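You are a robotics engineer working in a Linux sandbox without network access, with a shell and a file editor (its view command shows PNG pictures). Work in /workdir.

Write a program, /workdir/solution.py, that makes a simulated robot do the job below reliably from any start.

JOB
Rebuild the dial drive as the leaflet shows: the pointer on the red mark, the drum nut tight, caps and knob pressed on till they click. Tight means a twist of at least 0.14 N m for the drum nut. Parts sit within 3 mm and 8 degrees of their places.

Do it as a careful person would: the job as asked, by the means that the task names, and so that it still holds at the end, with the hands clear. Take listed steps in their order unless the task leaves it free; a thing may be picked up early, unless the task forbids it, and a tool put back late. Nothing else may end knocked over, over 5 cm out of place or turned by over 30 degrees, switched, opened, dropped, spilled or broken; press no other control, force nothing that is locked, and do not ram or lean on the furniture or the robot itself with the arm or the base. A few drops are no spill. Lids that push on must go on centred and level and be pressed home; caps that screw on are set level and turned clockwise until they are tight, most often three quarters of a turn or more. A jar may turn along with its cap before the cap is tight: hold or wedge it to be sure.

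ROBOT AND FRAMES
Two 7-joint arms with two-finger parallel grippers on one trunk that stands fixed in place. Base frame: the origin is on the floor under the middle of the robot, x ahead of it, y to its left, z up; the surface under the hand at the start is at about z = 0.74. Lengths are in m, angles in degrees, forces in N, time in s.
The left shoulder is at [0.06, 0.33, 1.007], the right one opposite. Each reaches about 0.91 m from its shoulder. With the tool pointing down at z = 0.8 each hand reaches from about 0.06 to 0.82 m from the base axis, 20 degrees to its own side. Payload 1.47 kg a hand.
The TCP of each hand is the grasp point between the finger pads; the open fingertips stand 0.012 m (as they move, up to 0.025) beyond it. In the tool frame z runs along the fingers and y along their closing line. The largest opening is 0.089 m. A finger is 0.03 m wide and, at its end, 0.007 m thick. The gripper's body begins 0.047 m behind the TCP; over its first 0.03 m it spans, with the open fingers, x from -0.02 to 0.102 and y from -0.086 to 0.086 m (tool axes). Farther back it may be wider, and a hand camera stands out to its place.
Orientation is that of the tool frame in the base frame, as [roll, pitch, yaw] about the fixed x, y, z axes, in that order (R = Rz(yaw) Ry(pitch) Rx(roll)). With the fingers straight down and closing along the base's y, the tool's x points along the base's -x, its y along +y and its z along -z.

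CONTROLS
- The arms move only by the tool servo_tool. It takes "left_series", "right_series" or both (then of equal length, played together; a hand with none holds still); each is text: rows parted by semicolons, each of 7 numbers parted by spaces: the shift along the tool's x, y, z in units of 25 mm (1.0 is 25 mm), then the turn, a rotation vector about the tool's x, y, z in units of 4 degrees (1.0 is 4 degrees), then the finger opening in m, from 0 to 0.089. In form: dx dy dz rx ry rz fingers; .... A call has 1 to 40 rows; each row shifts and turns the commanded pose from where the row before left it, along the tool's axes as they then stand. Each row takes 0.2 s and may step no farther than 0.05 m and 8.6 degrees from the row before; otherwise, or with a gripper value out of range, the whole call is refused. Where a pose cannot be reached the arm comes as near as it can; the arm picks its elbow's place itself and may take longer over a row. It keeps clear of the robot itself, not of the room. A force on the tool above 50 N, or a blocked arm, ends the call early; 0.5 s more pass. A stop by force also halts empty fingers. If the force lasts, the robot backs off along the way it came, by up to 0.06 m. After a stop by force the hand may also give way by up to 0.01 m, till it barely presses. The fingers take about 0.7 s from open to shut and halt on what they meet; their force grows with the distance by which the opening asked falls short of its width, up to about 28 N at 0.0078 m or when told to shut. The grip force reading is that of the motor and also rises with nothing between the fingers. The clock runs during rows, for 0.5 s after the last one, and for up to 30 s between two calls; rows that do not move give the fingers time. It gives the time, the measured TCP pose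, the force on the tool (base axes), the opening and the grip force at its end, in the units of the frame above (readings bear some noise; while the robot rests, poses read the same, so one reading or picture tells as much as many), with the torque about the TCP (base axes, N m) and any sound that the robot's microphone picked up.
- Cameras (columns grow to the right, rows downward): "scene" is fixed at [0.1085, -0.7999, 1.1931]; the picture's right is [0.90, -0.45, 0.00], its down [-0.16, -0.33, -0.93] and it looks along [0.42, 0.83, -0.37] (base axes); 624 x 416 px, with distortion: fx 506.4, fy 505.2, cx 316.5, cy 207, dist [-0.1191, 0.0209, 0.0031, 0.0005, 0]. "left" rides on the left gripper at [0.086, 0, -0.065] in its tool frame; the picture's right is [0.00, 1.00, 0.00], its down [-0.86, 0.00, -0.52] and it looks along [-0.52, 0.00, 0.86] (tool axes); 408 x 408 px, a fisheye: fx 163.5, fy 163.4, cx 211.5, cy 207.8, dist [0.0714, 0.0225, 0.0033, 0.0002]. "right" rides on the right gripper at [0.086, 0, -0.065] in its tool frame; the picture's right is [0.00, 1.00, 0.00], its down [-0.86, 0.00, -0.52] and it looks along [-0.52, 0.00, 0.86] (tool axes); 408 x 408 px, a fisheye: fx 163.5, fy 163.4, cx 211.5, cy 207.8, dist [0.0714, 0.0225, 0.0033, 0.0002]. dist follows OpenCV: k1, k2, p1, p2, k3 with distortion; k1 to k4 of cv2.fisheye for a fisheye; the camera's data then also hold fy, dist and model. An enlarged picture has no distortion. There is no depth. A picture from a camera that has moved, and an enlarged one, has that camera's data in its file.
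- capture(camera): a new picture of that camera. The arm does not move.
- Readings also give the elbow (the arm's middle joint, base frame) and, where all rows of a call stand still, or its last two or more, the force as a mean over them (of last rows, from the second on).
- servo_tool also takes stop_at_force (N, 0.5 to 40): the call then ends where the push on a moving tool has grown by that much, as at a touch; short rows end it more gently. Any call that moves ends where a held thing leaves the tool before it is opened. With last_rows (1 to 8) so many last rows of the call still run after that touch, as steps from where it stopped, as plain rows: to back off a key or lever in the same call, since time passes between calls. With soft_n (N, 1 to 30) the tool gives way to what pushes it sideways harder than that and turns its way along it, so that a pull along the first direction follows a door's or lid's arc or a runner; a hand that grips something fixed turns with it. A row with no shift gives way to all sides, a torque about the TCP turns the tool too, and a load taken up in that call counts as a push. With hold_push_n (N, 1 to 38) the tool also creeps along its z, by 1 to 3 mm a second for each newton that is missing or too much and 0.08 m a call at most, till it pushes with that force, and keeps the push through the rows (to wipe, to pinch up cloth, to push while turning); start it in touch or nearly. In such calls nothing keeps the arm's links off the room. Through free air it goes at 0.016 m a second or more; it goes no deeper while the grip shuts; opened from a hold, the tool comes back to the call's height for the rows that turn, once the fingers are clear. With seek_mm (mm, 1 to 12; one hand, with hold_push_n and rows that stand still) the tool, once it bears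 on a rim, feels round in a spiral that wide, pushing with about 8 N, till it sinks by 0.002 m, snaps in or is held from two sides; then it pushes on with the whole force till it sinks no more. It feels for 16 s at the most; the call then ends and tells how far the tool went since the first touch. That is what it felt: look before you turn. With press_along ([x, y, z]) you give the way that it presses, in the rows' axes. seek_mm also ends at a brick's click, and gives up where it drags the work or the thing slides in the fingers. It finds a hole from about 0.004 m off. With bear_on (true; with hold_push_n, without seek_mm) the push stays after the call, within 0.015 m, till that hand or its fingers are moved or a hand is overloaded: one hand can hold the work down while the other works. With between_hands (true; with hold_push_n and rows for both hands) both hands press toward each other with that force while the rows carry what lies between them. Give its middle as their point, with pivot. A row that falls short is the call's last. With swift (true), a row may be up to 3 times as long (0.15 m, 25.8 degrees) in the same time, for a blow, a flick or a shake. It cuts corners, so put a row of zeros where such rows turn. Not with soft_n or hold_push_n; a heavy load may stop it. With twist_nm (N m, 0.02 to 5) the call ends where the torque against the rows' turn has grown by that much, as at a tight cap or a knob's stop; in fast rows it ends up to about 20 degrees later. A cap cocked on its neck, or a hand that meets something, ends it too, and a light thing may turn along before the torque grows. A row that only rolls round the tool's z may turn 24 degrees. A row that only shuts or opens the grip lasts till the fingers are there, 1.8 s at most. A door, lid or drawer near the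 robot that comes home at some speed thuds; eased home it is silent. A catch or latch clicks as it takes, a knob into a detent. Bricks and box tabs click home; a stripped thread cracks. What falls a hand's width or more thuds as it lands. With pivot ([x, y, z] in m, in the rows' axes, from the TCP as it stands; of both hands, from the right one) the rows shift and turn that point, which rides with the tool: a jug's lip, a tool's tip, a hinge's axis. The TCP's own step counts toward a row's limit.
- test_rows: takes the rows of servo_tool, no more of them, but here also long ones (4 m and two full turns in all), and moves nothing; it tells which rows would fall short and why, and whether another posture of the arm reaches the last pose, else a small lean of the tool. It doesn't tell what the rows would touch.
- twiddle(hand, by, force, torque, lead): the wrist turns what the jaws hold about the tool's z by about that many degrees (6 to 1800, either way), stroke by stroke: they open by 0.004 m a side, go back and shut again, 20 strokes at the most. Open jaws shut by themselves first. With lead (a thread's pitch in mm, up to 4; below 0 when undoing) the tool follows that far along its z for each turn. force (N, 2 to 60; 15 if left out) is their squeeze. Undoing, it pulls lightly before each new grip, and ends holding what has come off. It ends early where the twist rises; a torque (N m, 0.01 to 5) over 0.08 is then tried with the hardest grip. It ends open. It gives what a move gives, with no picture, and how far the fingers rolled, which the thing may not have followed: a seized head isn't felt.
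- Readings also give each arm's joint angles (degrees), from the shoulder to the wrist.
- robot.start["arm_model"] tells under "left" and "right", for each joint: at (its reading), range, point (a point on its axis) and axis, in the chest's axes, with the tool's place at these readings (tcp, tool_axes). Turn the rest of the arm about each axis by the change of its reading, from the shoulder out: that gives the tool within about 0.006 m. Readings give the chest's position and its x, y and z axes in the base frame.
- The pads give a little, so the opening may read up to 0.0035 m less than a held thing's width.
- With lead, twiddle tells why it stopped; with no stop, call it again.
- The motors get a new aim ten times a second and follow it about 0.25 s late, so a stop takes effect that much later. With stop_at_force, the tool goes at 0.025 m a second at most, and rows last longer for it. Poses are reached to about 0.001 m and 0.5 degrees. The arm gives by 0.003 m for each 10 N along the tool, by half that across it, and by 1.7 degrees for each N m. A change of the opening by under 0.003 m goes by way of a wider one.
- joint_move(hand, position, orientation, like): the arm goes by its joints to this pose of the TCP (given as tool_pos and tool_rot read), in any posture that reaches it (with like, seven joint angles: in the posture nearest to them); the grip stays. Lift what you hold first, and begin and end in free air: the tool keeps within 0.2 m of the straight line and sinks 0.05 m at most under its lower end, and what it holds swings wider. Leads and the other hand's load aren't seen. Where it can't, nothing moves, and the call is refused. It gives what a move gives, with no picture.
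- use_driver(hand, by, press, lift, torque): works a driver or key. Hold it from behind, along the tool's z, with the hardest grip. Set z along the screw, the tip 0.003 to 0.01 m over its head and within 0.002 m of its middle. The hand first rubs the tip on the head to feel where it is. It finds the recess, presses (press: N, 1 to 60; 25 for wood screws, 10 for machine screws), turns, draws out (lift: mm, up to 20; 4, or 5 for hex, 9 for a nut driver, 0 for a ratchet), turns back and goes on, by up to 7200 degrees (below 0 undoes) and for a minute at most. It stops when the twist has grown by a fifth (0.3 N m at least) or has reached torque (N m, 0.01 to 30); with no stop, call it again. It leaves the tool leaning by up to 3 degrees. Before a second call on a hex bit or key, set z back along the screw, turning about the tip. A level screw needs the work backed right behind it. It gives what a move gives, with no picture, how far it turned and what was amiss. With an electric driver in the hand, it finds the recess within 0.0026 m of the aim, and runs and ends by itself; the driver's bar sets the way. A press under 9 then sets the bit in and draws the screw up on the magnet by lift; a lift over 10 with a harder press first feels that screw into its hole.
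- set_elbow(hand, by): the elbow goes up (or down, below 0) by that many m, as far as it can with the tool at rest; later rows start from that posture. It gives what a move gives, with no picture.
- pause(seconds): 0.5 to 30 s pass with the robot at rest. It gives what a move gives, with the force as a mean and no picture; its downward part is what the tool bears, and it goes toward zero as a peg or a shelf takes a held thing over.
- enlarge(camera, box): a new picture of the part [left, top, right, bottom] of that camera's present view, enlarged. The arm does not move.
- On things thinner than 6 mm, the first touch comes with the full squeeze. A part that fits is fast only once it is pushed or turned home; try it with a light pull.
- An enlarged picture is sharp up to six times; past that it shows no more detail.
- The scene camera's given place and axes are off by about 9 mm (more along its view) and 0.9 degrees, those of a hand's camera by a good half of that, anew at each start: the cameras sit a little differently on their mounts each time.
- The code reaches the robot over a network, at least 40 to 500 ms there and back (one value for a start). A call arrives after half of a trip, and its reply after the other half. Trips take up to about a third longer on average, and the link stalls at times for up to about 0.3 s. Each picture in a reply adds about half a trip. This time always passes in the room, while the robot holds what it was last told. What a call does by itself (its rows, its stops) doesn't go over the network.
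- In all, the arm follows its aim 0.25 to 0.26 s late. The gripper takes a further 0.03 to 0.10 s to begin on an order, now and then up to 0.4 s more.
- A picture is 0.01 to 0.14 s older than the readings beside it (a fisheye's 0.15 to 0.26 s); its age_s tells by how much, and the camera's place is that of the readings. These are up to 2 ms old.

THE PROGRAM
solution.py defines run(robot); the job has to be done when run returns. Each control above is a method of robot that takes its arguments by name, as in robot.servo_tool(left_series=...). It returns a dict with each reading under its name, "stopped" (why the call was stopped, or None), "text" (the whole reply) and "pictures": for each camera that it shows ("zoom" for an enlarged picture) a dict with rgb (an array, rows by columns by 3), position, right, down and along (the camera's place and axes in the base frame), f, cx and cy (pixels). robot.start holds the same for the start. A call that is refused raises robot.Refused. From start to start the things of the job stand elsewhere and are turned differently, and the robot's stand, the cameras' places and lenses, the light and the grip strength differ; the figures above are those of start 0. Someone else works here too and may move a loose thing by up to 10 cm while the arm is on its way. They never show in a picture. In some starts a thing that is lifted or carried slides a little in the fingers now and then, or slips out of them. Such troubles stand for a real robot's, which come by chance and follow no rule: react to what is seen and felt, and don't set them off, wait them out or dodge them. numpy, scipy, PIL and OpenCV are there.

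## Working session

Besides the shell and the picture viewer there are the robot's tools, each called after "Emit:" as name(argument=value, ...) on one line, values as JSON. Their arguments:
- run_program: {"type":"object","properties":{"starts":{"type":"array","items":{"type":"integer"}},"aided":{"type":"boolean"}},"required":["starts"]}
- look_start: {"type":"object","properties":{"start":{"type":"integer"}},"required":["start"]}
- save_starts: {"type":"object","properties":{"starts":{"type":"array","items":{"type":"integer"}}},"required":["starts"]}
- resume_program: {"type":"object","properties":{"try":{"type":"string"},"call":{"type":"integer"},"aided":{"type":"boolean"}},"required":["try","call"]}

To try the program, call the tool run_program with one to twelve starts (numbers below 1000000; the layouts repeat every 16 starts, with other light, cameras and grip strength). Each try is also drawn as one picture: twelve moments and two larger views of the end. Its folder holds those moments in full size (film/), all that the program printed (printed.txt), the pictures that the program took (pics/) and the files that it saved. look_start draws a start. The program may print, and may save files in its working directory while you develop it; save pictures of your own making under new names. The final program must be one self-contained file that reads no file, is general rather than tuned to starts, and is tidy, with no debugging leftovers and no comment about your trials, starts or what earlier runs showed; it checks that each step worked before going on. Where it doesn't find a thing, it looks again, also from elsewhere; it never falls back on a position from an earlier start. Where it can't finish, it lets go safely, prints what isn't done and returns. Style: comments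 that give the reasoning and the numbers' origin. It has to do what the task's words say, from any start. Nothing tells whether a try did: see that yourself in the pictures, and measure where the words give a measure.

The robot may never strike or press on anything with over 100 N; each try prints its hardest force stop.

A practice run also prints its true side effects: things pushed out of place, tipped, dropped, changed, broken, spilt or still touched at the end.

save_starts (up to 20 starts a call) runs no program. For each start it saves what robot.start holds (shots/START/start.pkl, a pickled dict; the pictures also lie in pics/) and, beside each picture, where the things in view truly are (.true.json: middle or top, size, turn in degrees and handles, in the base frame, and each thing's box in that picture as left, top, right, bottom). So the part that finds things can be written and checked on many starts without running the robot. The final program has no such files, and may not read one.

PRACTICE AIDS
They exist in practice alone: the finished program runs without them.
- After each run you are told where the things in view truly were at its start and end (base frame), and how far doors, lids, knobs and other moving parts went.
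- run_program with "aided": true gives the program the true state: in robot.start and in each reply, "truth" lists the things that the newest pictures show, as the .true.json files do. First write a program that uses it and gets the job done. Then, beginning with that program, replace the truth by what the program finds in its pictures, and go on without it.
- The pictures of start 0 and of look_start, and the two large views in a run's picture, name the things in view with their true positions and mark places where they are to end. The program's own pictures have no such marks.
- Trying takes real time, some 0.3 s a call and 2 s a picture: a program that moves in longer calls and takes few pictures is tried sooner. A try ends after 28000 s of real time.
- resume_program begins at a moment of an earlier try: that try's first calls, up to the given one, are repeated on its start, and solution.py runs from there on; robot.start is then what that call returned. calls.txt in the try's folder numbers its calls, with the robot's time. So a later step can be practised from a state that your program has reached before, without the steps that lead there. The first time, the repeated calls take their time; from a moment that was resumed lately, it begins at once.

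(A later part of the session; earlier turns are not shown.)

Emit:
run_program(starts=[164,207,149,150,151,142])

```text
start 164: the program ran to its end; ended at 825 s after 452 calls; force stops 0; side effects: none; picture: runs/048_start164/film.png
truly, at the start (base frame, m): dial drive chassis middle [0.671, -0.115, 0.781], turned -90.0 degrees; nylon pulley middle [0.473, -0.091, 0.755], turned -62.0 degrees; nylon pulley middle [0.572, -0.168, 0.755], turned -6.0 degrees; nylon pulley middle [0.58, -0.059, 0.755], turned 106.0 degrees; cord drum middle [0.793, -0.178, 0.761], turned -166.0 degrees; zinc flywheel middle [0.676, -0.346, 0.758], turned -16.0 degrees; orange pointer middle [0.609, -0.292, 0.759], turned 23.0 degrees; red axle cap middle [0.512, 0.129, 0.757], turned 68.0 degrees; red axle cap middle [0.731, 0.096, 0.757], turned 31.0 degrees; red axle cap middle [0.667, 0.14, 0.757], turned -140.0 degrees; drum nut middle [0.439, 0.063, 0.746], turned -121.0 degrees; black drive knob middle [0.552, -0.354, 0.761], turned 32.0 degrees; green job board middle [0.635, -0.115, 0.745], turned -90.0 degrees; folded blue t-shirt middle [0.634, -0.564, 0.769], turned -89.0 degrees; folded blue t-shirt middle [0.651, -0.559, 0.749], turned -91.0 degrees
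truly, at the end (base frame, m): dial drive chassis middle [0.671, -0.115, 0.781], turned -90.0 degrees; nylon pulley middle [0.662, -0.123, 0.781], turned -68.0 degrees; nylon pulley middle [0.714, -0.226, 0.781], turned -39.0 degrees; nylon pulley middle [0.713, -0.003, 0.781], turned -26.0 degrees; cord drum middle [0.651, -0.053, 0.787], turned -169.0 degrees; zinc flywheel middle [0.646, -0.187, 0.782], turned -7.0 degrees; orange pointer middle [0.704, -0.059, 0.782], turned -90.0 degrees; red axle cap middle [0.662, -0.123, 0.792], turned 43.0 degrees; red axle cap middle [0.714, -0.227, 0.792], turned -7.0 degrees; red axle cap middle [0.713, -0.003, 0.792], turned -166.0 degrees; drum nut middle [0.651, -0.053, 0.803], turned -159.0 degrees; black drive knob middle [0.646, -0.187, 0.799], turned 45.0 degrees; green job board middle [0.635, -0.115, 0.745], turned -90.0 degrees; blue t-shirt middle [0.672, 0.338, 0.788]; wash basket middle [0.65, 0.33, 0.765], turned -180.0 degrees

start 207: the program ran to its end; ended at 970 s after 514 calls; force stops 0; side effects: none; picture: runs/048_start207/film.png
truly, at the start (base frame, m): dial drive chassis middle [0.485, 0.023, 0.781], turned -89.0 degrees; nylon pulley middle [0.373, 0.026, 0.755], turned 116.0 degrees; nylon pulley middle [0.679, 0.03, 0.755], turned 166.0 degrees; nylon pulley middle [0.695, -0.049, 0.755], turned -44.0 degrees; cord drum middle [0.694, -0.213, 0.761], turned 48.0 degrees; zinc flywheel middle [0.348, -0.049, 0.753], turned -65.0 degrees; orange pointer middle [0.415, 0.22, 0.759], turned 54.0 degrees; red axle cap middle [0.622, 0.178, 0.757], turned -49.0 degrees; red axle cap middle [0.591, 0.234, 0.757], turned 77.0 degrees; red axle cap middle [0.462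, 0.215, 0.757], turned 98.0 degrees; drum nut middle [0.397, 0.273, 0.75], turned -12.0 degrees; black drive knob middle [0.467, -0.156, 0.761], turned -19.0 degrees; green job board middle [0.535, -0.015, 0.745], turned -90.0 degrees; blue t-shirt middle [0.572, 0.438, 0.788]; wash basket middle [0.55, 0.43, 0.765], turned -180.0 degrees; folded blue t-shirt middle [0.534, -0.464, 0.769], turned -89.0 degrees
truly, at the end (base frame, m): dial drive chassis middle [0.485, 0.024, 0.781], turned -89.0 degrees; nylon pulley middle [0.476, 0.016, 0.781], turned 112.0 degrees; nylon pulley middle [0.525, 0.137, 0.781], turned -158.0 degrees; nylon pulley middle [0.531, -0.087, 0.781], turned -81.0 degrees; cord drum middle [0.464, 0.086, 0.787], turned 56.0 degrees; zinc flywheel middle [0.462, -0.048, 0.782], turned -50.0 degrees; orange pointer middle [0.517, 0.079, 0.782], turned -89.0 degrees; red axle cap middle [0.53, -0.087, 0.792], turned -73.0 degrees; red axle cap middle [0.525, 0.137, 0.792], turned 72.0 degrees; red axle cap middle [0.476, 0.016, 0.792], turned 77.0 degrees; drum nut middle [0.465, 0.085, 0.803], turned -116.0 degrees; black drive knob middle [0.462, -0.049, 0.799], turned -6.0 degrees; green job board middle [0.535, -0.015, 0.745], turned -90.0 degrees; blue t-shirt middle [0.574, 0.444, 0.788]; folded blue t-shirt middle [0.534, -0.464, 0.769], turned -89.0 degrees; wash basket middle [0.551, 0.437, 0.765], turned 178.0 degrees

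start 149: the program ran to its end; ended at 848 s after 484 calls; force stops 0; side effects: none; picture: runs/048_start149/film.png
truly, at the start (base frame, m): dial drive chassis middle [0.582, -0.058, 0.781], turned -89.0 degrees; nylon pulley middle [0.495, -0.036, 0.755], turned -11.0 degrees; nylon pulley middle [0.466, -0.123, 0.755], turned 29.0 degrees; nylon pulley middle [0.674, -0.034, 0.755], turned 78.0 degrees; cord drum middle [0.641, -0.272, 0.761], turned -69.0 degrees; zinc flywheel middle [0.399, -0.07, 0.758], turned 177.0 degrees; orange pointer middle [0.367, -0.288, 0.753], turned -165.0 degrees; red axle cap middle [0.687, 0.073, 0.757], turned 13.0 degrees; red axle cap middle [0.477, -0.276, 0.757], turned 82.0 degrees; red axle cap middle [0.651, 0.207, 0.757], turned 79.0 degrees; drum nut middle [0.479, 0.165, 0.757], turned -71.0 degrees; black drive knob middle [0.375, -0.147, 0.757], turned 77.0 degrees; green job board middle [0.546, -0.059, 0.745], turned -89.0 degrees; blue t-shirt middle [0.572, 0.388, 0.788]; wash basket middle [0.55, 0.38, 0.765], turned -180.0 degrees; folded blue t-shirt middle [0.534, -0.514, 0.769], turned -89.0 degrees
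truly, at the end (base frame, m): dial drive chassis middle [0.582, -0.059, 0.781], turned -89.0 degrees; nylon pulley middle [0.573, -0.067, 0.781], turned -29.0 degrees; nylon pulley middle [0.627, -0.17, 0.781], turned -6.0 degrees; nylon pulley middle [0.623, 0.054, 0.781], turned 31.0 degrees; cord drum middle [0.562, 0.003, 0.787], turned -48.0 degrees; zinc flywheel middle [0.558, -0.131, 0.782], turned 156.0 degrees; orange pointer middle [0.615, -0.002, 0.782], turned -89.0 degrees; red axle cap middle [0.573, -0.067, 0.792], turned -1.0 degrees; red axle cap middle [0.627, -0.17, 0.792], turned 98.0 degrees; red axle cap middle [0.623, 0.054, 0.792], turned 54.0 degrees; drum nut middle [0.562, 0.003, 0.803], turned -111.0 degrees; black drive knob middle [0.558, -0.131, 0.799], turned 28.0 degrees; blue t-shirt middle [0.572, 0.388, 0.788]; green job board middle [0.546, -0.059, 0.745], turned -89.0 degrees; wash basket middle [0.55, 0.38, 0.765], turned -180.0 degrees; folded blue t-shirt middle [0.534, -0.514, 0.769], turned -89.0 degrees

start 150: the program ran to its end; ended at 796 s after 505 calls; force stops 0; side effects: none; picture: runs/048_start150/film.png
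truly, at the start (base frame, m): dial drive chassis middle [0.52, -0.009, 0.781], turned -92.0 degrees; nylon pulley middle [0.414, -0.031, 0.755], turned -104.0 degrees; nylon pulley middle [0.319, -0.078, 0.755], turned -136.0 degrees; nylon pulley middle [0.617, 0.255, 0.755], turned -141.0 degrees; cord drum middle [0.384, -0.226, 0.761], turned -101.0 degrees; zinc flywheel middle [0.56, -0.191, 0.758], turned 174.0 degrees; orange pointer middle [0.323, 0.005, 0.759], turned -164.0 degrees; red axle cap middle [0.354, 0.197, 0.757], turned 162.0 degrees; red axle cap middle [0.641, 0.103, 0.757], turned 118.0 degrees; red axle cap middle [0.503, 0.229, 0.757], turned 107.0 degrees; drum nut middle [0.388, -0.134, 0.757], turned 94.0 degrees; black drive knob middle [0.617, -0.022, 0.761], turned -105.0 degrees; green job board middle [0.484, -0.008, 0.745], turned -92.0 degrees; blue t-shirt middle [0.523, 0.438, 0.788]; wash basket middle [0.5, 0.43, 0.765], turned 180.0 degrees
truly, at the end (base frame, m): dial drive chassis middle [0.52, -0.009, 0.781], turned -92.0 degrees; nylon pulley middle [0.511, -0.017, 0.781], turned -110.0 degrees; nylon pulley middle [0.559, -0.123, 0.781], turned 167.0 degrees; nylon pulley middle [0.568, 0.101, 0.781], turned -165.0 degrees; cord drum middle [0.503, 0.054, 0.787], turned -79.0 degrees; zinc flywheel middle [0.492, -0.08, 0.782], turned -166.0 degrees; orange pointer middle [0.556, 0.045, 0.782], turned -92.0 degrees; red axle cap middle [0.511, -0.017, 0.792], turned 150.0 degrees; red axle cap middle [0.559, -0.123, 0.792], turned 95.0 degrees; red axle cap middle [0.568, 0.101, 0.792], turned 101.0 degrees; drum nut middle [0.504, 0.053, 0.803], turned 81.0 degrees; black drive knob middle [0.493, -0.08,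 0.799], turned -109.0 degrees; green job board middle [0.484, -0.008, 0.745], turned -92.0 degrees; blue t-shirt middle [0.523, 0.438, 0.788]; wash basket middle [0.5, 0.43, 0.765], turned 180.0 degrees; folded blue t-shirt middle [0.484, -0.464, 0.769], turned -89.0 degrees

start 151: the program ran to its end; ended at 706 s after 445 calls; force stops 0; side effects: none; picture: runs/048_start151/film.png
truly, at the start (base frame, m): dial drive chassis middle [0.533, -0.158, 0.781], turned -91.0 degrees; nylon pulley middle [0.496, 0.024, 0.755], turned 142.0 degrees; nylon pulley middle [0.531, 0.108, 0.755], turned 143.0 degrees; nylon pulley middle [0.624, -0.165, 0.755], turned 180.0 degrees; cord drum middle [0.529, -0.348, 0.761], turned -165.0 degrees; zinc flywheel middle [0.376, -0.268, 0.758], turned -176.0 degrees; orange pointer middle [0.424, -0.358, 0.759], turned 161.0 degrees; red axle cap middle [0.447, -0.102, 0.757], turned 13.0 degrees; red axle cap middle [0.373, -0.038, 0.757], turned -55.0 degrees; red axle cap middle [0.58, 0.055, 0.757], turned 177.0 degrees; drum nut middle [0.297, -0.232, 0.746], turned 118.0 degrees; black drive knob middle [0.623, -0.297, 0.761], turned 78.0 degrees; folded blue t-shirt middle [0.484, -0.614, 0.769], turned -89.0 degrees; folded blue t-shirt middle [0.501, -0.609, 0.749], turned -91.0 degrees; green job board middle [0.497, -0.157, 0.745], turned -91.0 degrees; blue t-shirt middle [0.522, 0.288, 0.788]
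truly, at the end (base frame, m): dial drive chassis middle [0.533, -0.158, 0.781], turned -91.0 degrees; nylon pulley middle [0.524, -0.166, 0.781], turned 115.0 degrees; nylon pulley middle [0.578, -0.047, 0.781], turned 96.0 degrees; nylon pulley middle [0.574, -0.27, 0.781], turned 125.0 degrees; cord drum middle [0.515, -0.095, 0.787], turned -123.0 degrees; zinc flywheel middle [0.506, -0.229, 0.782], turned 177.0 degrees; orange pointer middle [0.567, -0.102, 0.782], turned -91.0 degrees; red axle cap middle [0.574, -0.271, 0.792], turned -26.0 degrees; red axle cap middle [0.524, -0.166, 0.792], turned -79.0 degrees; red axle cap middle [0.578, -0.047, 0.792], turned 174.0 degrees; drum nut middle [0.515, -0.096, 0.803], turned 72.0 degrees; black drive knob middle [0.506, -0.23, 0.799], turned 85.0 degrees; blue t-shirt middle [0.522, 0.288, 0.788]; green job board middle [0.497, -0.157, 0.745], turned -91.0 degrees; wash basket middle [0.5, 0.28, 0.765], turned -180.0 degrees
pointer: the right arm was halted (stopped in row 1 (right hand): the held thing left the tool; the commanded pose is now the measured one); looking again

start 142: the program ran to its end; ended at 869 s after 498 calls; force stops 0; side effects: none; picture: runs/048_start142/film.png
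truly, at the start (base frame, m): dial drive chassis middle [0.657, -0.046, 0.781], turned 88.0 degrees; nylon pulley middle [0.516, 0.138, 0.755], turned -176.0 degrees; nylon pulley middle [0.481, 0.027, 0.755], turned 63.0 degrees; nylon pulley middle [0.751, 0.194, 0.755], turned -164.0 degrees; cord drum middle [0.79, 0.102, 0.761], turned -5.0 degrees; zinc flywheel middle [0.62, -0.215, 0.758], turned -90.0 degrees; orange pointer middle [0.445, -0.173, 0.748], turned -79.0 degrees; red axle cap middle [0.635, 0.136, 0.757], turned 77.0 degrees; red axle cap middle [0.667, 0.111, 0.757], turned -35.0 degrees; red axle cap middle [0.53, -0.244, 0.757], turned 41.0 degrees; drum nut middle [0.776, -0.124, 0.757], turned 168.0 degrees; black drive knob middle [0.497, -0.165, 0.761], turned -178.0 degrees; green job board middle [0.635, -0.015, 0.745], turned -90.0 degrees
truly, at the end (base frame, m): dial drive chassis middle [0.657, -0.047, 0.781], turned 88.0 degrees; nylon pulley middle [0.666, -0.039, 0.781], turned 171.0 degrees; nylon pulley middle [0.609, -0.157, 0.781], turned 5.0 degrees; nylon pulley middle [0.618, 0.067, 0.781], turned -126.0 degrees; cord drum middle [0.673, -0.109, 0.787], turned -24.0 degrees; zinc flywheel middle [0.685, 0.024, 0.782], turned -5.0 degrees; orange pointer middle [0.621, -0.102, 0.782], turned 88.0 degrees; red axle cap middle [0.618, 0.067, 0.792], turned 73.0 degrees; red axle cap middle [0.666, -0.039, 0.792], turned -123.0 degrees; red axle cap middle [0.609, -0.157, 0.792], turned 51.0 degrees; drum nut middle [0.673, -0.109, 0.803], turned -135.0 degrees; black drive knob middle [0.685, 0.024, 0.799], turned -162.0 degrees; green job board middle [0.635, -0.015, 0.745], turned -90.0 degrees; folded blue t-shirt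 middle [0.634, -0.464, 0.769], turned -89.0 degrees; blue t-shirt middle [0.673, 0.438, 0.788]; wash basket middle [0.65, 0.43, 0.765], turned 180.0 degrees
```

```bash
cd /workdir; ls; cmp solution.py dev/sol_048.py && echo same; wc solution.py; ls runs | tail -12; cat dev/endchk.py
```

```text
__pycache__
dev
pics
runs
shots
solution.py
start0
tt.py
same
  2057  13808 108921 solution.py
046_start155
046_start176
047_start134
047_start137
047_start145
047_start148
048_start142
048_start149
048_start150
048_start151
048_start164
048_start207
"""usage: endchk.py < text ; lines 'S: chassis x y yaw | name x y z [yaw] ...' taken from the run_program reply"""
import re, sys, numpy as np
SEATS = {"nylon pulley": ([(-112,43),(8,-9),(112,43)], .781), "red axle cap": ([(-112,43),(8,-9),(112,43)], .792),
         "cord drum": ([(-62,-19)], .787), "drum nut": ([(-62,-19)], .803), "zinc flywheel": ([(72,-25)], .782),
         "black drive knob": ([(72,-25)], .799), "orange pointer": ([(-56,33.5)], .782)}
for line in sys.stdin:
    if not line.strip(): continue
    tag = line.split(":")[0]
    items = re.findall(r"([a-z][a-z\- ]+?) middle \[([^\]]+)\](?:, turned (-?[\d.]+))?", line)
    items = [(n.strip(), np.array(eval(p)), float(t or 0)) for n, p, t in items]
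    c = next(i for i in items if i[0].endswith("chassis"))
    a = np.radians(c[2]); R = np.array([[np.cos(a), -np.sin(a)], [np.sin(a), np.cos(a)]])
    worst, n, dz = 0, 0, 0
    for name, p, t in items:
        if name in SEATS:
            loc = (p - c[1])[:2] @ R * 1000
            d = min(np.linalg.norm(loc - s) for s in SEATS[name][0]); n += 1
            worst = max(worst, d); dz = max(dz, abs(p[2] - SEATS[name][1]) * 1000)
            if name == "orange pointer": ptr = (loc.round(1), t - c[2])
    print(tag, "parts", n, "worst xy %.1f mm, worst z %.1f mm" % (worst, dz), "pointer", ptr)
```

Emit:
run_program(starts=[152,153,154,156,157,192])

```text
start 152: the program ran to its end; ended at 845 s after 484 calls; force stops 0; side effects: none; picture: runs/049_start152/film.png
truly, at the start (base frame, m): dial drive chassis middle [0.571, -0.015, 0.781], turned -90.0 degrees; nylon pulley middle [0.507, 0.257, 0.755], turned 120.0 degrees; nylon pulley middle [0.599, 0.229, 0.755], turned -8.0 degrees; nylon pulley middle [0.396, -0.049, 0.755], turned -92.0 degrees; cord drum middle [0.684, -0.16, 0.761], turned -164.0 degrees; zinc flywheel middle [0.35, -0.161, 0.753], turned 67.0 degrees; orange pointer middle [0.454, 0.018, 0.759], turned -2.0 degrees; red axle cap middle [0.646, 0.228, 0.757], turned 125.0 degrees; red axle cap middle [0.493, -0.237, 0.757], turned 51.0 degrees; drum nut middle [0.566, -0.186, 0.757], turned 157.0 degrees; black drive knob middle [0.474, -0.164, 0.761], turned 136.0 degrees; green job board middle [0.535, -0.015, 0.745], turned -90.0 degrees
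truly, at the end (base frame, m): dial drive chassis middle [0.571, -0.015, 0.781], turned -90.0 degrees; nylon pulley middle [0.613, 0.097, 0.781], turned 117.0 degrees; nylon pulley middle [0.562, -0.023, 0.781], turned -34.0 degrees; nylon pulley middle [0.614, -0.127, 0.781], turned -137.0 degrees; cord drum middle [0.551, 0.047, 0.787], turned -144.0 degrees; zinc flywheel middle [0.546, -0.087, 0.782], turned 26.0 degrees; orange pointer middle [0.604, 0.041, 0.782], turned -90.0 degrees; red axle cap middle [0.613, 0.097, 0.792], turned 113.0 degrees; red axle cap middle [0.614, -0.127, 0.792], turned 63.0 degrees; red axle cap middle [0.562, -0.023, 0.792], turned -102.0 degrees; drum nut middle [0.551, 0.047, 0.803], turned 159.0 degrees; black drive knob middle [0.546, -0.087, 0.799], turned 126.0 degrees; green job board middle [0.535, -0.015, 0.745], turned -90.0 degrees; blue t-shirt middle [0.572, 0.438, 0.788]; wash basket middle [0.55, 0.43, 0.765], turned -180.0 degrees; folded blue t-shirt middle [0.534, -0.464, 0.769], turned -89.0 degrees

start 153: the program ran to its end; ended at 882 s after 428 calls; force stops 0; side effects: none; picture: runs/049_start153/film.png
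truly, at the start (base frame, m): dial drive chassis middle [0.558, -0.176, 0.781], turned -62.0 degrees; nylon pulley middle [0.326, -0.038, 0.752], turned 162.0 degrees; nylon pulley middle [0.55, 0.107, 0.755], turned 97.0 degrees; nylon pulley middle [0.568, 0.053, 0.755], turned 77.0 degrees; cord drum middle [0.593, -0.384, 0.761], turned -165.0 degrees; zinc flywheel middle [0.322, -0.383, 0.755], turned 90.0 degrees; orange pointer middle [0.409, -0.006, 0.759], turned -154.0 degrees; red axle cap middle [0.337, -0.105, 0.757], turned 85.0 degrees; red axle cap middle [0.473, 0.073, 0.757], turned 83.0 degrees; red axle cap middle [0.575, 0.008, 0.757], turned -159.0 degrees; drum nut middle [0.352, -0.325, 0.757], turned 0.0 degrees; black drive knob middle [0.293, -0.212, 0.75], turned 27.0 degrees; blue t-shirt middle [0.522, 0.288, 0.788]; wash basket middle [0.5, 0.28, 0.765], turned -180.0 degrees; green job board middle [0.495, -0.161, 0.745], turned -90.0 degrees; yellow duster middle [0.784, 0.244, 0.758]
truly, at the end (base frame, m): dial drive chassis middle [0.558, -0.176, 0.781], turned -62.0 degrees; nylon pulley middle [0.649, -0.254, 0.781], turned 77.0 degrees; nylon pulley middle [0.543, -0.057, 0.781], turned 70.0 degrees; nylon pulley middle [0.554, -0.187, 0.781], turned 49.0 degrees; cord drum middle [0.512, -0.13, 0.787], turned -131.0 degrees; zinc flywheel middle [0.57, -0.251, 0.782], turned 43.0 degrees; orange pointer middle [0.561, -0.11, 0.782], turned -61.0 degrees; red axle cap middle [0.649, -0.254, 0.792], turned 74.0 degrees; red axle cap middle [0.543, -0.057, 0.792], turned 68.0 degrees; red axle cap middle [0.554, -0.187, 0.792], turned -171.0 degrees; drum nut middle [0.512, -0.13, 0.803], turned -4.0 degrees; black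 drive knob middle [0.57, -0.251, 0.799], turned -4.0 degrees; blue t-shirt middle [0.522, 0.288, 0.788]; green job board middle [0.495, -0.161, 0.745], turned -90.0 degrees; wash basket middle [0.5, 0.28, 0.765], turned -180.0 degrees; dial drive leaflet middle [0.809, -0.166, 0.873], turned -93.0 degrees

start 154: the program ran to its end; ended at 1164 s after 647 calls; force stops 0; side effects: none; picture: runs/049_start154/film.png
truly, at the start (base frame, m): dial drive chassis middle [0.621, -0.065, 0.781], turned -90.0 degrees; nylon pulley middle [0.759, 0.001, 0.751], turned 91.0 degrees; nylon pulley middle [0.707, 0.112, 0.755], turned -165.0 degrees; nylon pulley middle [0.72, 0.154, 0.755], turned 24.0 degrees; cord drum middle [0.46, -0.29, 0.761], turned 176.0 degrees; zinc flywheel middle [0.445, -0.21, 0.758], turned 117.0 degrees; orange pointer middle [0.435, -0.071, 0.759], turned 58.0 degrees; red axle cap middle [0.412, 0.057, 0.746], turned -55.0 degrees; red axle cap middle [0.399, 0.115, 0.746], turned 23.0 degrees; red axle cap middle [0.434, 0.202, 0.757], turned -44.0 degrees; drum nut middle [0.73, -0.246, 0.757], turned -40.0 degrees; black drive knob middle [0.399, -0.019, 0.75], turned -106.0 degrees; blue t-shirt middle [0.622, 0.388, 0.788]; green job board middle [0.585, -0.065, 0.745], turned -90.0 degrees; wash basket middle [0.6, 0.38, 0.765], turned -180.0 degrees; folded blue t-shirt middle [0.584, -0.514, 0.769], turned -89.0 degrees
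truly, at the end (base frame, m): dial drive chassis middle [0.621, -0.065, 0.781], turned -90.0 degrees; nylon pulley middle [0.663, 0.047, 0.781], turned -82.0 degrees; nylon pulley middle [0.664, -0.177, 0.781], turned 108.0 degrees; nylon pulley middle [0.612, -0.073, 0.781], turned 1.0 degrees; cord drum middle [0.602, -0.003, 0.787], turned -157.0 degrees; zinc flywheel middle [0.595, -0.137, 0.782], turned 117.0 degrees; orange pointer middle [0.654, -0.009, 0.782], turned -90.0 degrees; red axle cap middle [0.664, -0.177, 0.792], turned -84.0 degrees; red axle cap middle [0.612, -0.073, 0.792], turned 3.0 degrees; red axle cap middle [0.664, 0.047, 0.792], turned -72.0 degrees; drum nut middle [0.602, -0.003, 0.803], turned -48.0 degrees; black drive knob middle [0.596, -0.137, 0.799], turned -136.0 degrees; green job board middle [0.585, -0.065, 0.745], turned -90.0 degrees; blue t-shirt middle [0.622, 0.388, 0.788]; wash basket middle [0.6, 0.38, 0.765], turned -180.0 degrees; folded blue t-shirt middle [0.584, -0.514, 0.769], turned -89.0 degrees
nut: the right arm was halted (stopped in row 6 (right hand): the held thing left the tool; the commanded pose is now the measured one); looking again

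start 156: the program ran to its end; ended at 834 s after 450 calls; force stops 0; side effects: none; picture: runs/049_start156/film.png
truly, at the start (base frame, m): dial drive chassis middle [0.68, -0.018, 0.781], turned 76.0 degrees; nylon pulley middle [0.47, 0.218, 0.755], turned -15.0 degrees; nylon pulley middle [0.609, 0.193, 0.755], turned -136.0 degrees; nylon pulley middle [0.448, 0.161, 0.755], turned 125.0 degrees; cord drum middle [0.643, -0.219, 0.761], turned 75.0 degrees; zinc flywheel middle [0.399, -0.052, 0.753], turned -134.0 degrees; orange pointer middle [0.475, -0.097, 0.759], turned 61.0 degrees; red axle cap middle [0.528, -0.145, 0.757], turned -56.0 degrees; red axle cap middle [0.529, 0.019, 0.757], turned -41.0 degrees; red axle cap middle [0.547, -0.024, 0.757], turned -68.0 degrees; drum nut middle [0.432, 0.082, 0.757], turned -20.0 degrees; black drive knob middle [0.544, -0.228, 0.761], turned 72.0 degrees; green job board middle [0.585, -0.015, 0.745], turned -90.0 degrees; blue t-shirt middle [0.622, 0.438, 0.788]; folded blue t-shirt middle [0.584, -0.464, 0.769], turned -89.0 degrees; wash basket middle [0.6, 0.43, 0.765], turned -180.0 degrees
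truly, at the end (base frame, m): dial drive chassis middle [0.68, -0.019, 0.781], turned 75.0 degrees; nylon pulley middle [0.666, 0.101, 0.781], turned -8.0 degrees; nylon pulley middle [0.69, -0.013, 0.781], turned -173.0 degrees; nylon pulley middle [0.61, -0.116, 0.781], turned 47.0 degrees; cord drum middle [0.683, -0.084, 0.787], turned 84.0 degrees; zinc flywheel middle [0.722, 0.045, 0.782], turned -21.0 degrees; orange pointer middle [0.633, -0.064, 0.782], turned 75.0 degrees; red axle cap middle [0.61, -0.116, 0.792], turned -47.0 degrees; red axle cap middle [0.666, 0.101, 0.792], turned -42.0 degrees; red axle cap middle [0.691, -0.013, 0.792], turned -56.0 degrees; drum nut middle [0.683, -0.083, 0.803], turned -64.0 degrees; black drive knob middle [0.722, 0.045, 0.799], turned 110.0 degrees; green job board middle [0.585, -0.015, 0.745], turned -90.0 degrees; blue t-shirt middle [0.622, 0.438, 0.788]; wash basket middle [0.6, 0.43, 0.765], turned -180.0 degrees; folded blue t-shirt middle [0.584, -0.464, 0.769], turned -89.0 degrees

start 157: the program ran to its end; ended at 908 s after 525 calls; force stops 0; side effects: none; picture: runs/049_start157/film.png
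truly, at the start (base frame, m): dial drive chassis middle [0.571, -0.065, 0.781], turned -90.0 degrees; nylon pulley middle [0.411, 0.047, 0.755], turned -177.0 degrees; nylon pulley middle [0.453, 0.17, 0.755], turned 105.0 degrees; nylon pulley middle [0.63, 0.119, 0.755], turned 59.0 degrees; cord drum middle [0.682, -0.225, 0.761], turned -107.0 degrees; zinc flywheel middle [0.675, 0.01, 0.758], turned 105.0 degrees; orange pointer middle [0.344, -0.244, 0.757], turned 90.0 degrees; red axle cap middle [0.397, -0.156, 0.757], turned 153.0 degrees; red axle cap middle [0.579, 0.11, 0.757], turned 124.0 degrees; drum nut middle [0.545, -0.231, 0.757], turned -87.0 degrees; black drive knob middle [0.671, -0.137, 0.761], turned 156.0 degrees; green job board middle [0.535, -0.065, 0.745], turned -90.0 degrees; folded blue t-shirt middle [0.534, -0.514, 0.769], turned -89.0 degrees; folded blue t-shirt middle [0.551, -0.509, 0.749], turned -91.0 degrees; blue t-shirt middle [0.572, 0.388, 0.788]
truly, at the end (base frame, m): dial drive chassis middle [0.571, -0.065, 0.781], turned -90.0 degrees; nylon pulley middle [0.613, -0.177, 0.781], turned 129.0 degrees; nylon pulley middle [0.614, 0.047, 0.781], turned 134.0 degrees; nylon pulley middle [0.561, -0.073, 0.781], turned 44.0 degrees; cord drum middle [0.552, -0.004, 0.787], turned -87.0 degrees; zinc flywheel middle [0.545, -0.137, 0.782], turned 104.0 degrees; orange pointer middle [0.604, -0.009, 0.782], turned -90.0 degrees; red axle cap middle [0.614, -0.177, 0.792], turned 144.0 degrees; red axle cap middle [0.562, -0.073, 0.792], turned 175.0 degrees; red axle cap middle [0.614, 0.047, 0.792], turned 126.0 degrees; drum nut middle [0.552, -0.003, 0.803], turned -58.0 degrees; black drive knob middle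 [0.546, -0.137, 0.799], turned 146.0 degrees; green job board middle [0.535, -0.065, 0.745], turned -90.0 degrees; blue t-shirt middle [0.572, 0.388, 0.788]; wash basket middle [0.55, 0.38, 0.765], turned -180.0 degrees; folded blue t-shirt middle [0.534, -0.514, 0.769], turned -89.0 degrees

start 192: the program ran to its end; ended at 1427 s after 613 calls; force stops 0; side effects: none; picture: runs/049_start192/film.png
truly, at the start (base frame, m): dial drive chassis middle [0.68, -0.084, 0.781], turned -95.0 degrees; nylon pulley middle [0.622, 0.16, 0.755], turned -165.0 degrees; nylon pulley middle [0.592, 0.114, 0.755], turned 78.0 degrees; nylon pulley middle [0.442, 0.177, 0.744], turned 123.0 degrees; cord drum middle [0.431, -0.326, 0.761], turned 92.0 degrees; zinc flywheel middle [0.557, -0.259, 0.758], turned -84.0 degrees; orange pointer middle [0.498, 0.084, 0.759], turned 96.0 degrees; red axle cap middle [0.452, -0.074, 0.757], turned 106.0 degrees; red axle cap middle [0.459, -0.152, 0.757], turned 121.0 degrees; red axle cap middle [0.605, -0.356, 0.757], turned 109.0 degrees; drum nut middle [0.426, 0.018, 0.757], turned 176.0 degrees; black drive knob middle [0.545, -0.162, 0.761], turned -26.0 degrees; blue t-shirt middle [0.622, 0.338, 0.788]; wash basket middle [0.6, 0.33, 0.765], turned -180.0 degrees; green job board middle [0.585, -0.115, 0.745], turned -90.0 degrees
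truly, at the end (base frame, m): dial drive chassis middle [0.679, -0.085, 0.781], turned -95.0 degrees; nylon pulley middle [0.67, -0.092, 0.781], turned -172.0 degrees; nylon pulley middle [0.713, -0.2, 0.781], turned 22.0 degrees; nylon pulley middle [0.732, 0.023, 0.781], turned 48.0 degrees; cord drum middle [0.665, -0.021, 0.787], turned 114.0 degrees; zinc flywheel middle [0.648, -0.154, 0.782], turned -81.0 degrees; orange pointer middle [0.718, -0.033, 0.782], turned -95.0 degrees; red axle cap middle [0.732, 0.023, 0.792], turned 109.0 degrees; red axle cap middle [0.67, -0.092, 0.792], turned 124.0 degrees; red axle cap middle [0.713, -0.2, 0.792], turned 123.0 degrees; drum nut middle [0.666, -0.021, 0.803], turned 129.0 degrees; black drive knob middle [0.649, -0.154, 0.799], turned -25.0 degrees; green job board middle [0.585, -0.115, 0.745], turned -90.0 degrees; blue t-shirt middle [0.624, 0.346, 0.788]; wash basket middle [0.601, 0.341, 0.765], turned 178.0 degrees
pulley: the pulley is not where it was; looking again
```

```bash
cd /workdir; python3 dev/endchk.py <<'EOF'
152: dial drive chassis middle [0.571, -0.015, 0.781], turned -90.0 degrees; nylon pulley middle [0.613, 0.097, 0.781], turned 117.0 degrees; nylon pulley middle [0.562, -0.023, 0.781], turned -34.0 degrees; nylon pulley middle [0.614, -0.127, 0.781], turned -137.0 degrees; cord drum middle [0.551, 0.047, 0.787], turned -144.0 degrees; zinc flywheel middle [0.546, -0.087, 0.782], turned 26.0 degrees; orange pointer middle [0.604, 0.041, 0.782], turned -90.0 degrees; red axle cap middle [0.613, 0.097, 0.792], turned 113.0 degrees; red axle cap middle [0.614, -0.127, 0.792], turned 63.0 degrees; red axle cap middle [0.562, -0.023, 0.792], turned -102.0 degrees; drum nut middle [0.551,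 0.047, 0.803], turned 159.0 degrees; black drive knob middle [0.546, -0.087, 0.799], turned 126.0 degrees
153: dial drive chassis middle [0.558, -0.176, 0.781], turned -62.0 degrees; nylon pulley middle [0.649, -0.254, 0.781], turned 77.0 degrees; nylon pulley middle [0.543, -0.057, 0.781], turned 70.0 degrees; nylon pulley middle [0.554, -0.187, 0.781], turned 49.0 degrees; cord drum middle [0.512, -0.13, 0.787], turned -131.0 degrees; zinc flywheel middle [0.57, -0.251, 0.782], turned 43.0 degrees; orange pointer middle [0.561, -0.11, 0.782], turned -61.0 degrees; red axle cap middle [0.649, -0.254, 0.792], turned 74.0 degrees; red axle cap middle [0.543, -0.057, 0.792], turned 68.0 degrees; red axle cap middle [0.554, -0.187, 0.792], turned -171.0 degrees; drum nut middle [0.512, -0.13, 0.803], turned -4.0 degrees; black drive knob middle [0.57, -0.251, 0.799], turned -4.0 degrees
154: dial drive chassis middle [0.621, -0.065, 0.781], turned -90.0 degrees; nylon pulley middle [0.663, 0.047, 0.781], turned -82.0 degrees; nylon pulley middle [0.664, -0.177, 0.781], turned 108.0 degrees; nylon pulley middle [0.612, -0.073, 0.781], turned 1.0 degrees; cord drum middle [0.602, -0.003, 0.787], turned -157.0 degrees; zinc flywheel middle [0.595, -0.137, 0.782], turned 117.0 degrees; orange pointer middle [0.654, -0.009, 0.782], turned -90.0 degrees; red axle cap middle [0.664, -0.177, 0.792], turned -84.0 degrees; red axle cap middle [0.612, -0.073, 0.792], turned 3.0 degrees; red axle cap middle [0.664, 0.047, 0.792], turned -72.0 degrees; drum nut middle [0.602, -0.003, 0.803], turned -48.0 degrees; black drive knob middle [0.596, -0.137, 0.799], turned -136.0 degrees
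156: dial drive chassis middle [0.68, -0.019, 0.781], turned 75.0 degrees; nylon pulley middle [0.666, 0.101, 0.781], turned -8.0 degrees; nylon pulley middle [0.69, -0.013, 0.781], turned -173.0 degrees; nylon pulley middle [0.61, -0.116, 0.781], turned 47.0 degrees; cord drum middle [0.683, -0.084, 0.787], turned 84.0 degrees; zinc flywheel middle [0.722, 0.045, 0.782], turned -21.0 degrees; orange pointer middle [0.633, -0.064, 0.782], turned 75.0 degrees; red axle cap middle [0.61, -0.116, 0.792], turned -47.0 degrees; red axle cap middle [0.666, 0.101, 0.792], turned -42.0 degrees; red axle cap middle [0.691, -0.013, 0.792], turned -56.0 degrees; drum nut middle [0.683, -0.083, 0.803], turned -64.0 degrees; black drive knob middle [0.722, 0.045, 0.799], turned 110.0 degrees
157: dial drive chassis middle [0.571, -0.065, 0.781], turned -90.0 degrees; nylon pulley middle [0.613, -0.177, 0.781], turned 129.0 degrees; nylon pulley middle [0.614, 0.047, 0.781], turned 134.0 degrees; nylon pulley middle [0.561, -0.073, 0.781], turned 44.0 degrees; cord drum middle [0.552, -0.004, 0.787], turned -87.0 degrees; zinc flywheel middle [0.545, -0.137, 0.782], turned 104.0 degrees; orange pointer middle [0.604, -0.009, 0.782], turned -90.0 degrees; red axle cap middle [0.614, -0.177, 0.792], turned 144.0 degrees; red axle cap middle [0.562, -0.073, 0.792], turned 175.0 degrees; red axle cap middle [0.614, 0.047, 0.792], turned 126.0 degrees; drum nut middle [0.552, -0.003, 0.803], turned -58.0 degrees; black drive knob middle [0.546, -0.137, 0.799], turned 146.0 degrees
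192: dial drive chassis middle [0.679, -0.085, 0.781], turned -95.0 degrees; nylon pulley middle [0.67, -0.092, 0.781], turned -172.0 degrees; nylon pulley middle [0.713, -0.2, 0.781], turned 22.0 degrees; nylon pulley middle [0.732, 0.023, 0.781], turned 48.0 degrees; cord drum middle [0.665, -0.021, 0.787], turned 114.0 degrees; zinc flywheel middle [0.648, -0.154, 0.782], turned -81.0 degrees; orange pointer middle [0.718, -0.033, 0.782], turned -95.0 degrees; red axle cap middle [0.732, 0.023, 0.792], turned 109.0 degrees; red axle cap middle [0.67, -0.092, 0.792], turned 124.0 degrees; red axle cap middle [0.713, -0.2, 0.792], turned 123.0 degrees; drum nut middle [0.666, -0.021, 0.803], turned 129.0 degrees; black drive knob middle [0.649, -0.154, 0.799], turned -25.0 degrees
EOF
for d in runs/048_* runs/049_*; do echo "== $d"; cat $d/printed.txt; done; ls runs/049_start192; tail -5 runs/049_start192/calls.txt | cut -c1-300
```

```text
152 parts 11 worst xy 1.0 mm, worst z 0.0 mm pointer (array([-56.,  33.]), 0.0)
153 parts 11 worst xy 0.9 mm, worst z 0.0 mm pointer (array([-56.9,  33.6]), 1.0)
154 parts 11 worst xy 1.0 mm, worst z 0.0 mm pointer (array([-56.,  33.]), 0.0)
156 parts 11 worst xy 1.6 mm, worst z 0.0 mm pointer (array([-55.6,  33.8]), 0.0)
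157 parts 11 worst xy 1.0 mm, worst z 0.0 mm pointer (array([-56.,  33.]), 0.0)
192 parts 11 worst xy 1.3 mm, worst z 0.0 mm pointer (array([-55.2,  34.3]), 0.0)
== runs/048_start142
== runs/048_start149
== runs/048_start150
== runs/048_start151
pointer: the right arm was halted (stopped in row 1 (right hand): the held thing left the tool; the commanded pose is now the measured one); looking again
== runs/048_start164
== runs/048_start207
== runs/049_start152
== runs/049_start153
== runs/049_start154
nut: the right arm was halted (stopped in row 6 (right hand): the held thing left the tool; the commanded pose is now the measured one); looking again
== runs/049_start156
== runs/049_start157
== runs/049_start192
pulley: the pulley is not where it was; looking again
calls.txt
film
film.png
pics
printed.txt
solution.py
609 1416.9 s enlarge
610 1419.0 s servo_tool
611 1420.5 s servo_tool
612 1423.5 s servo_tool
613 1426.6 s servo_tool
```

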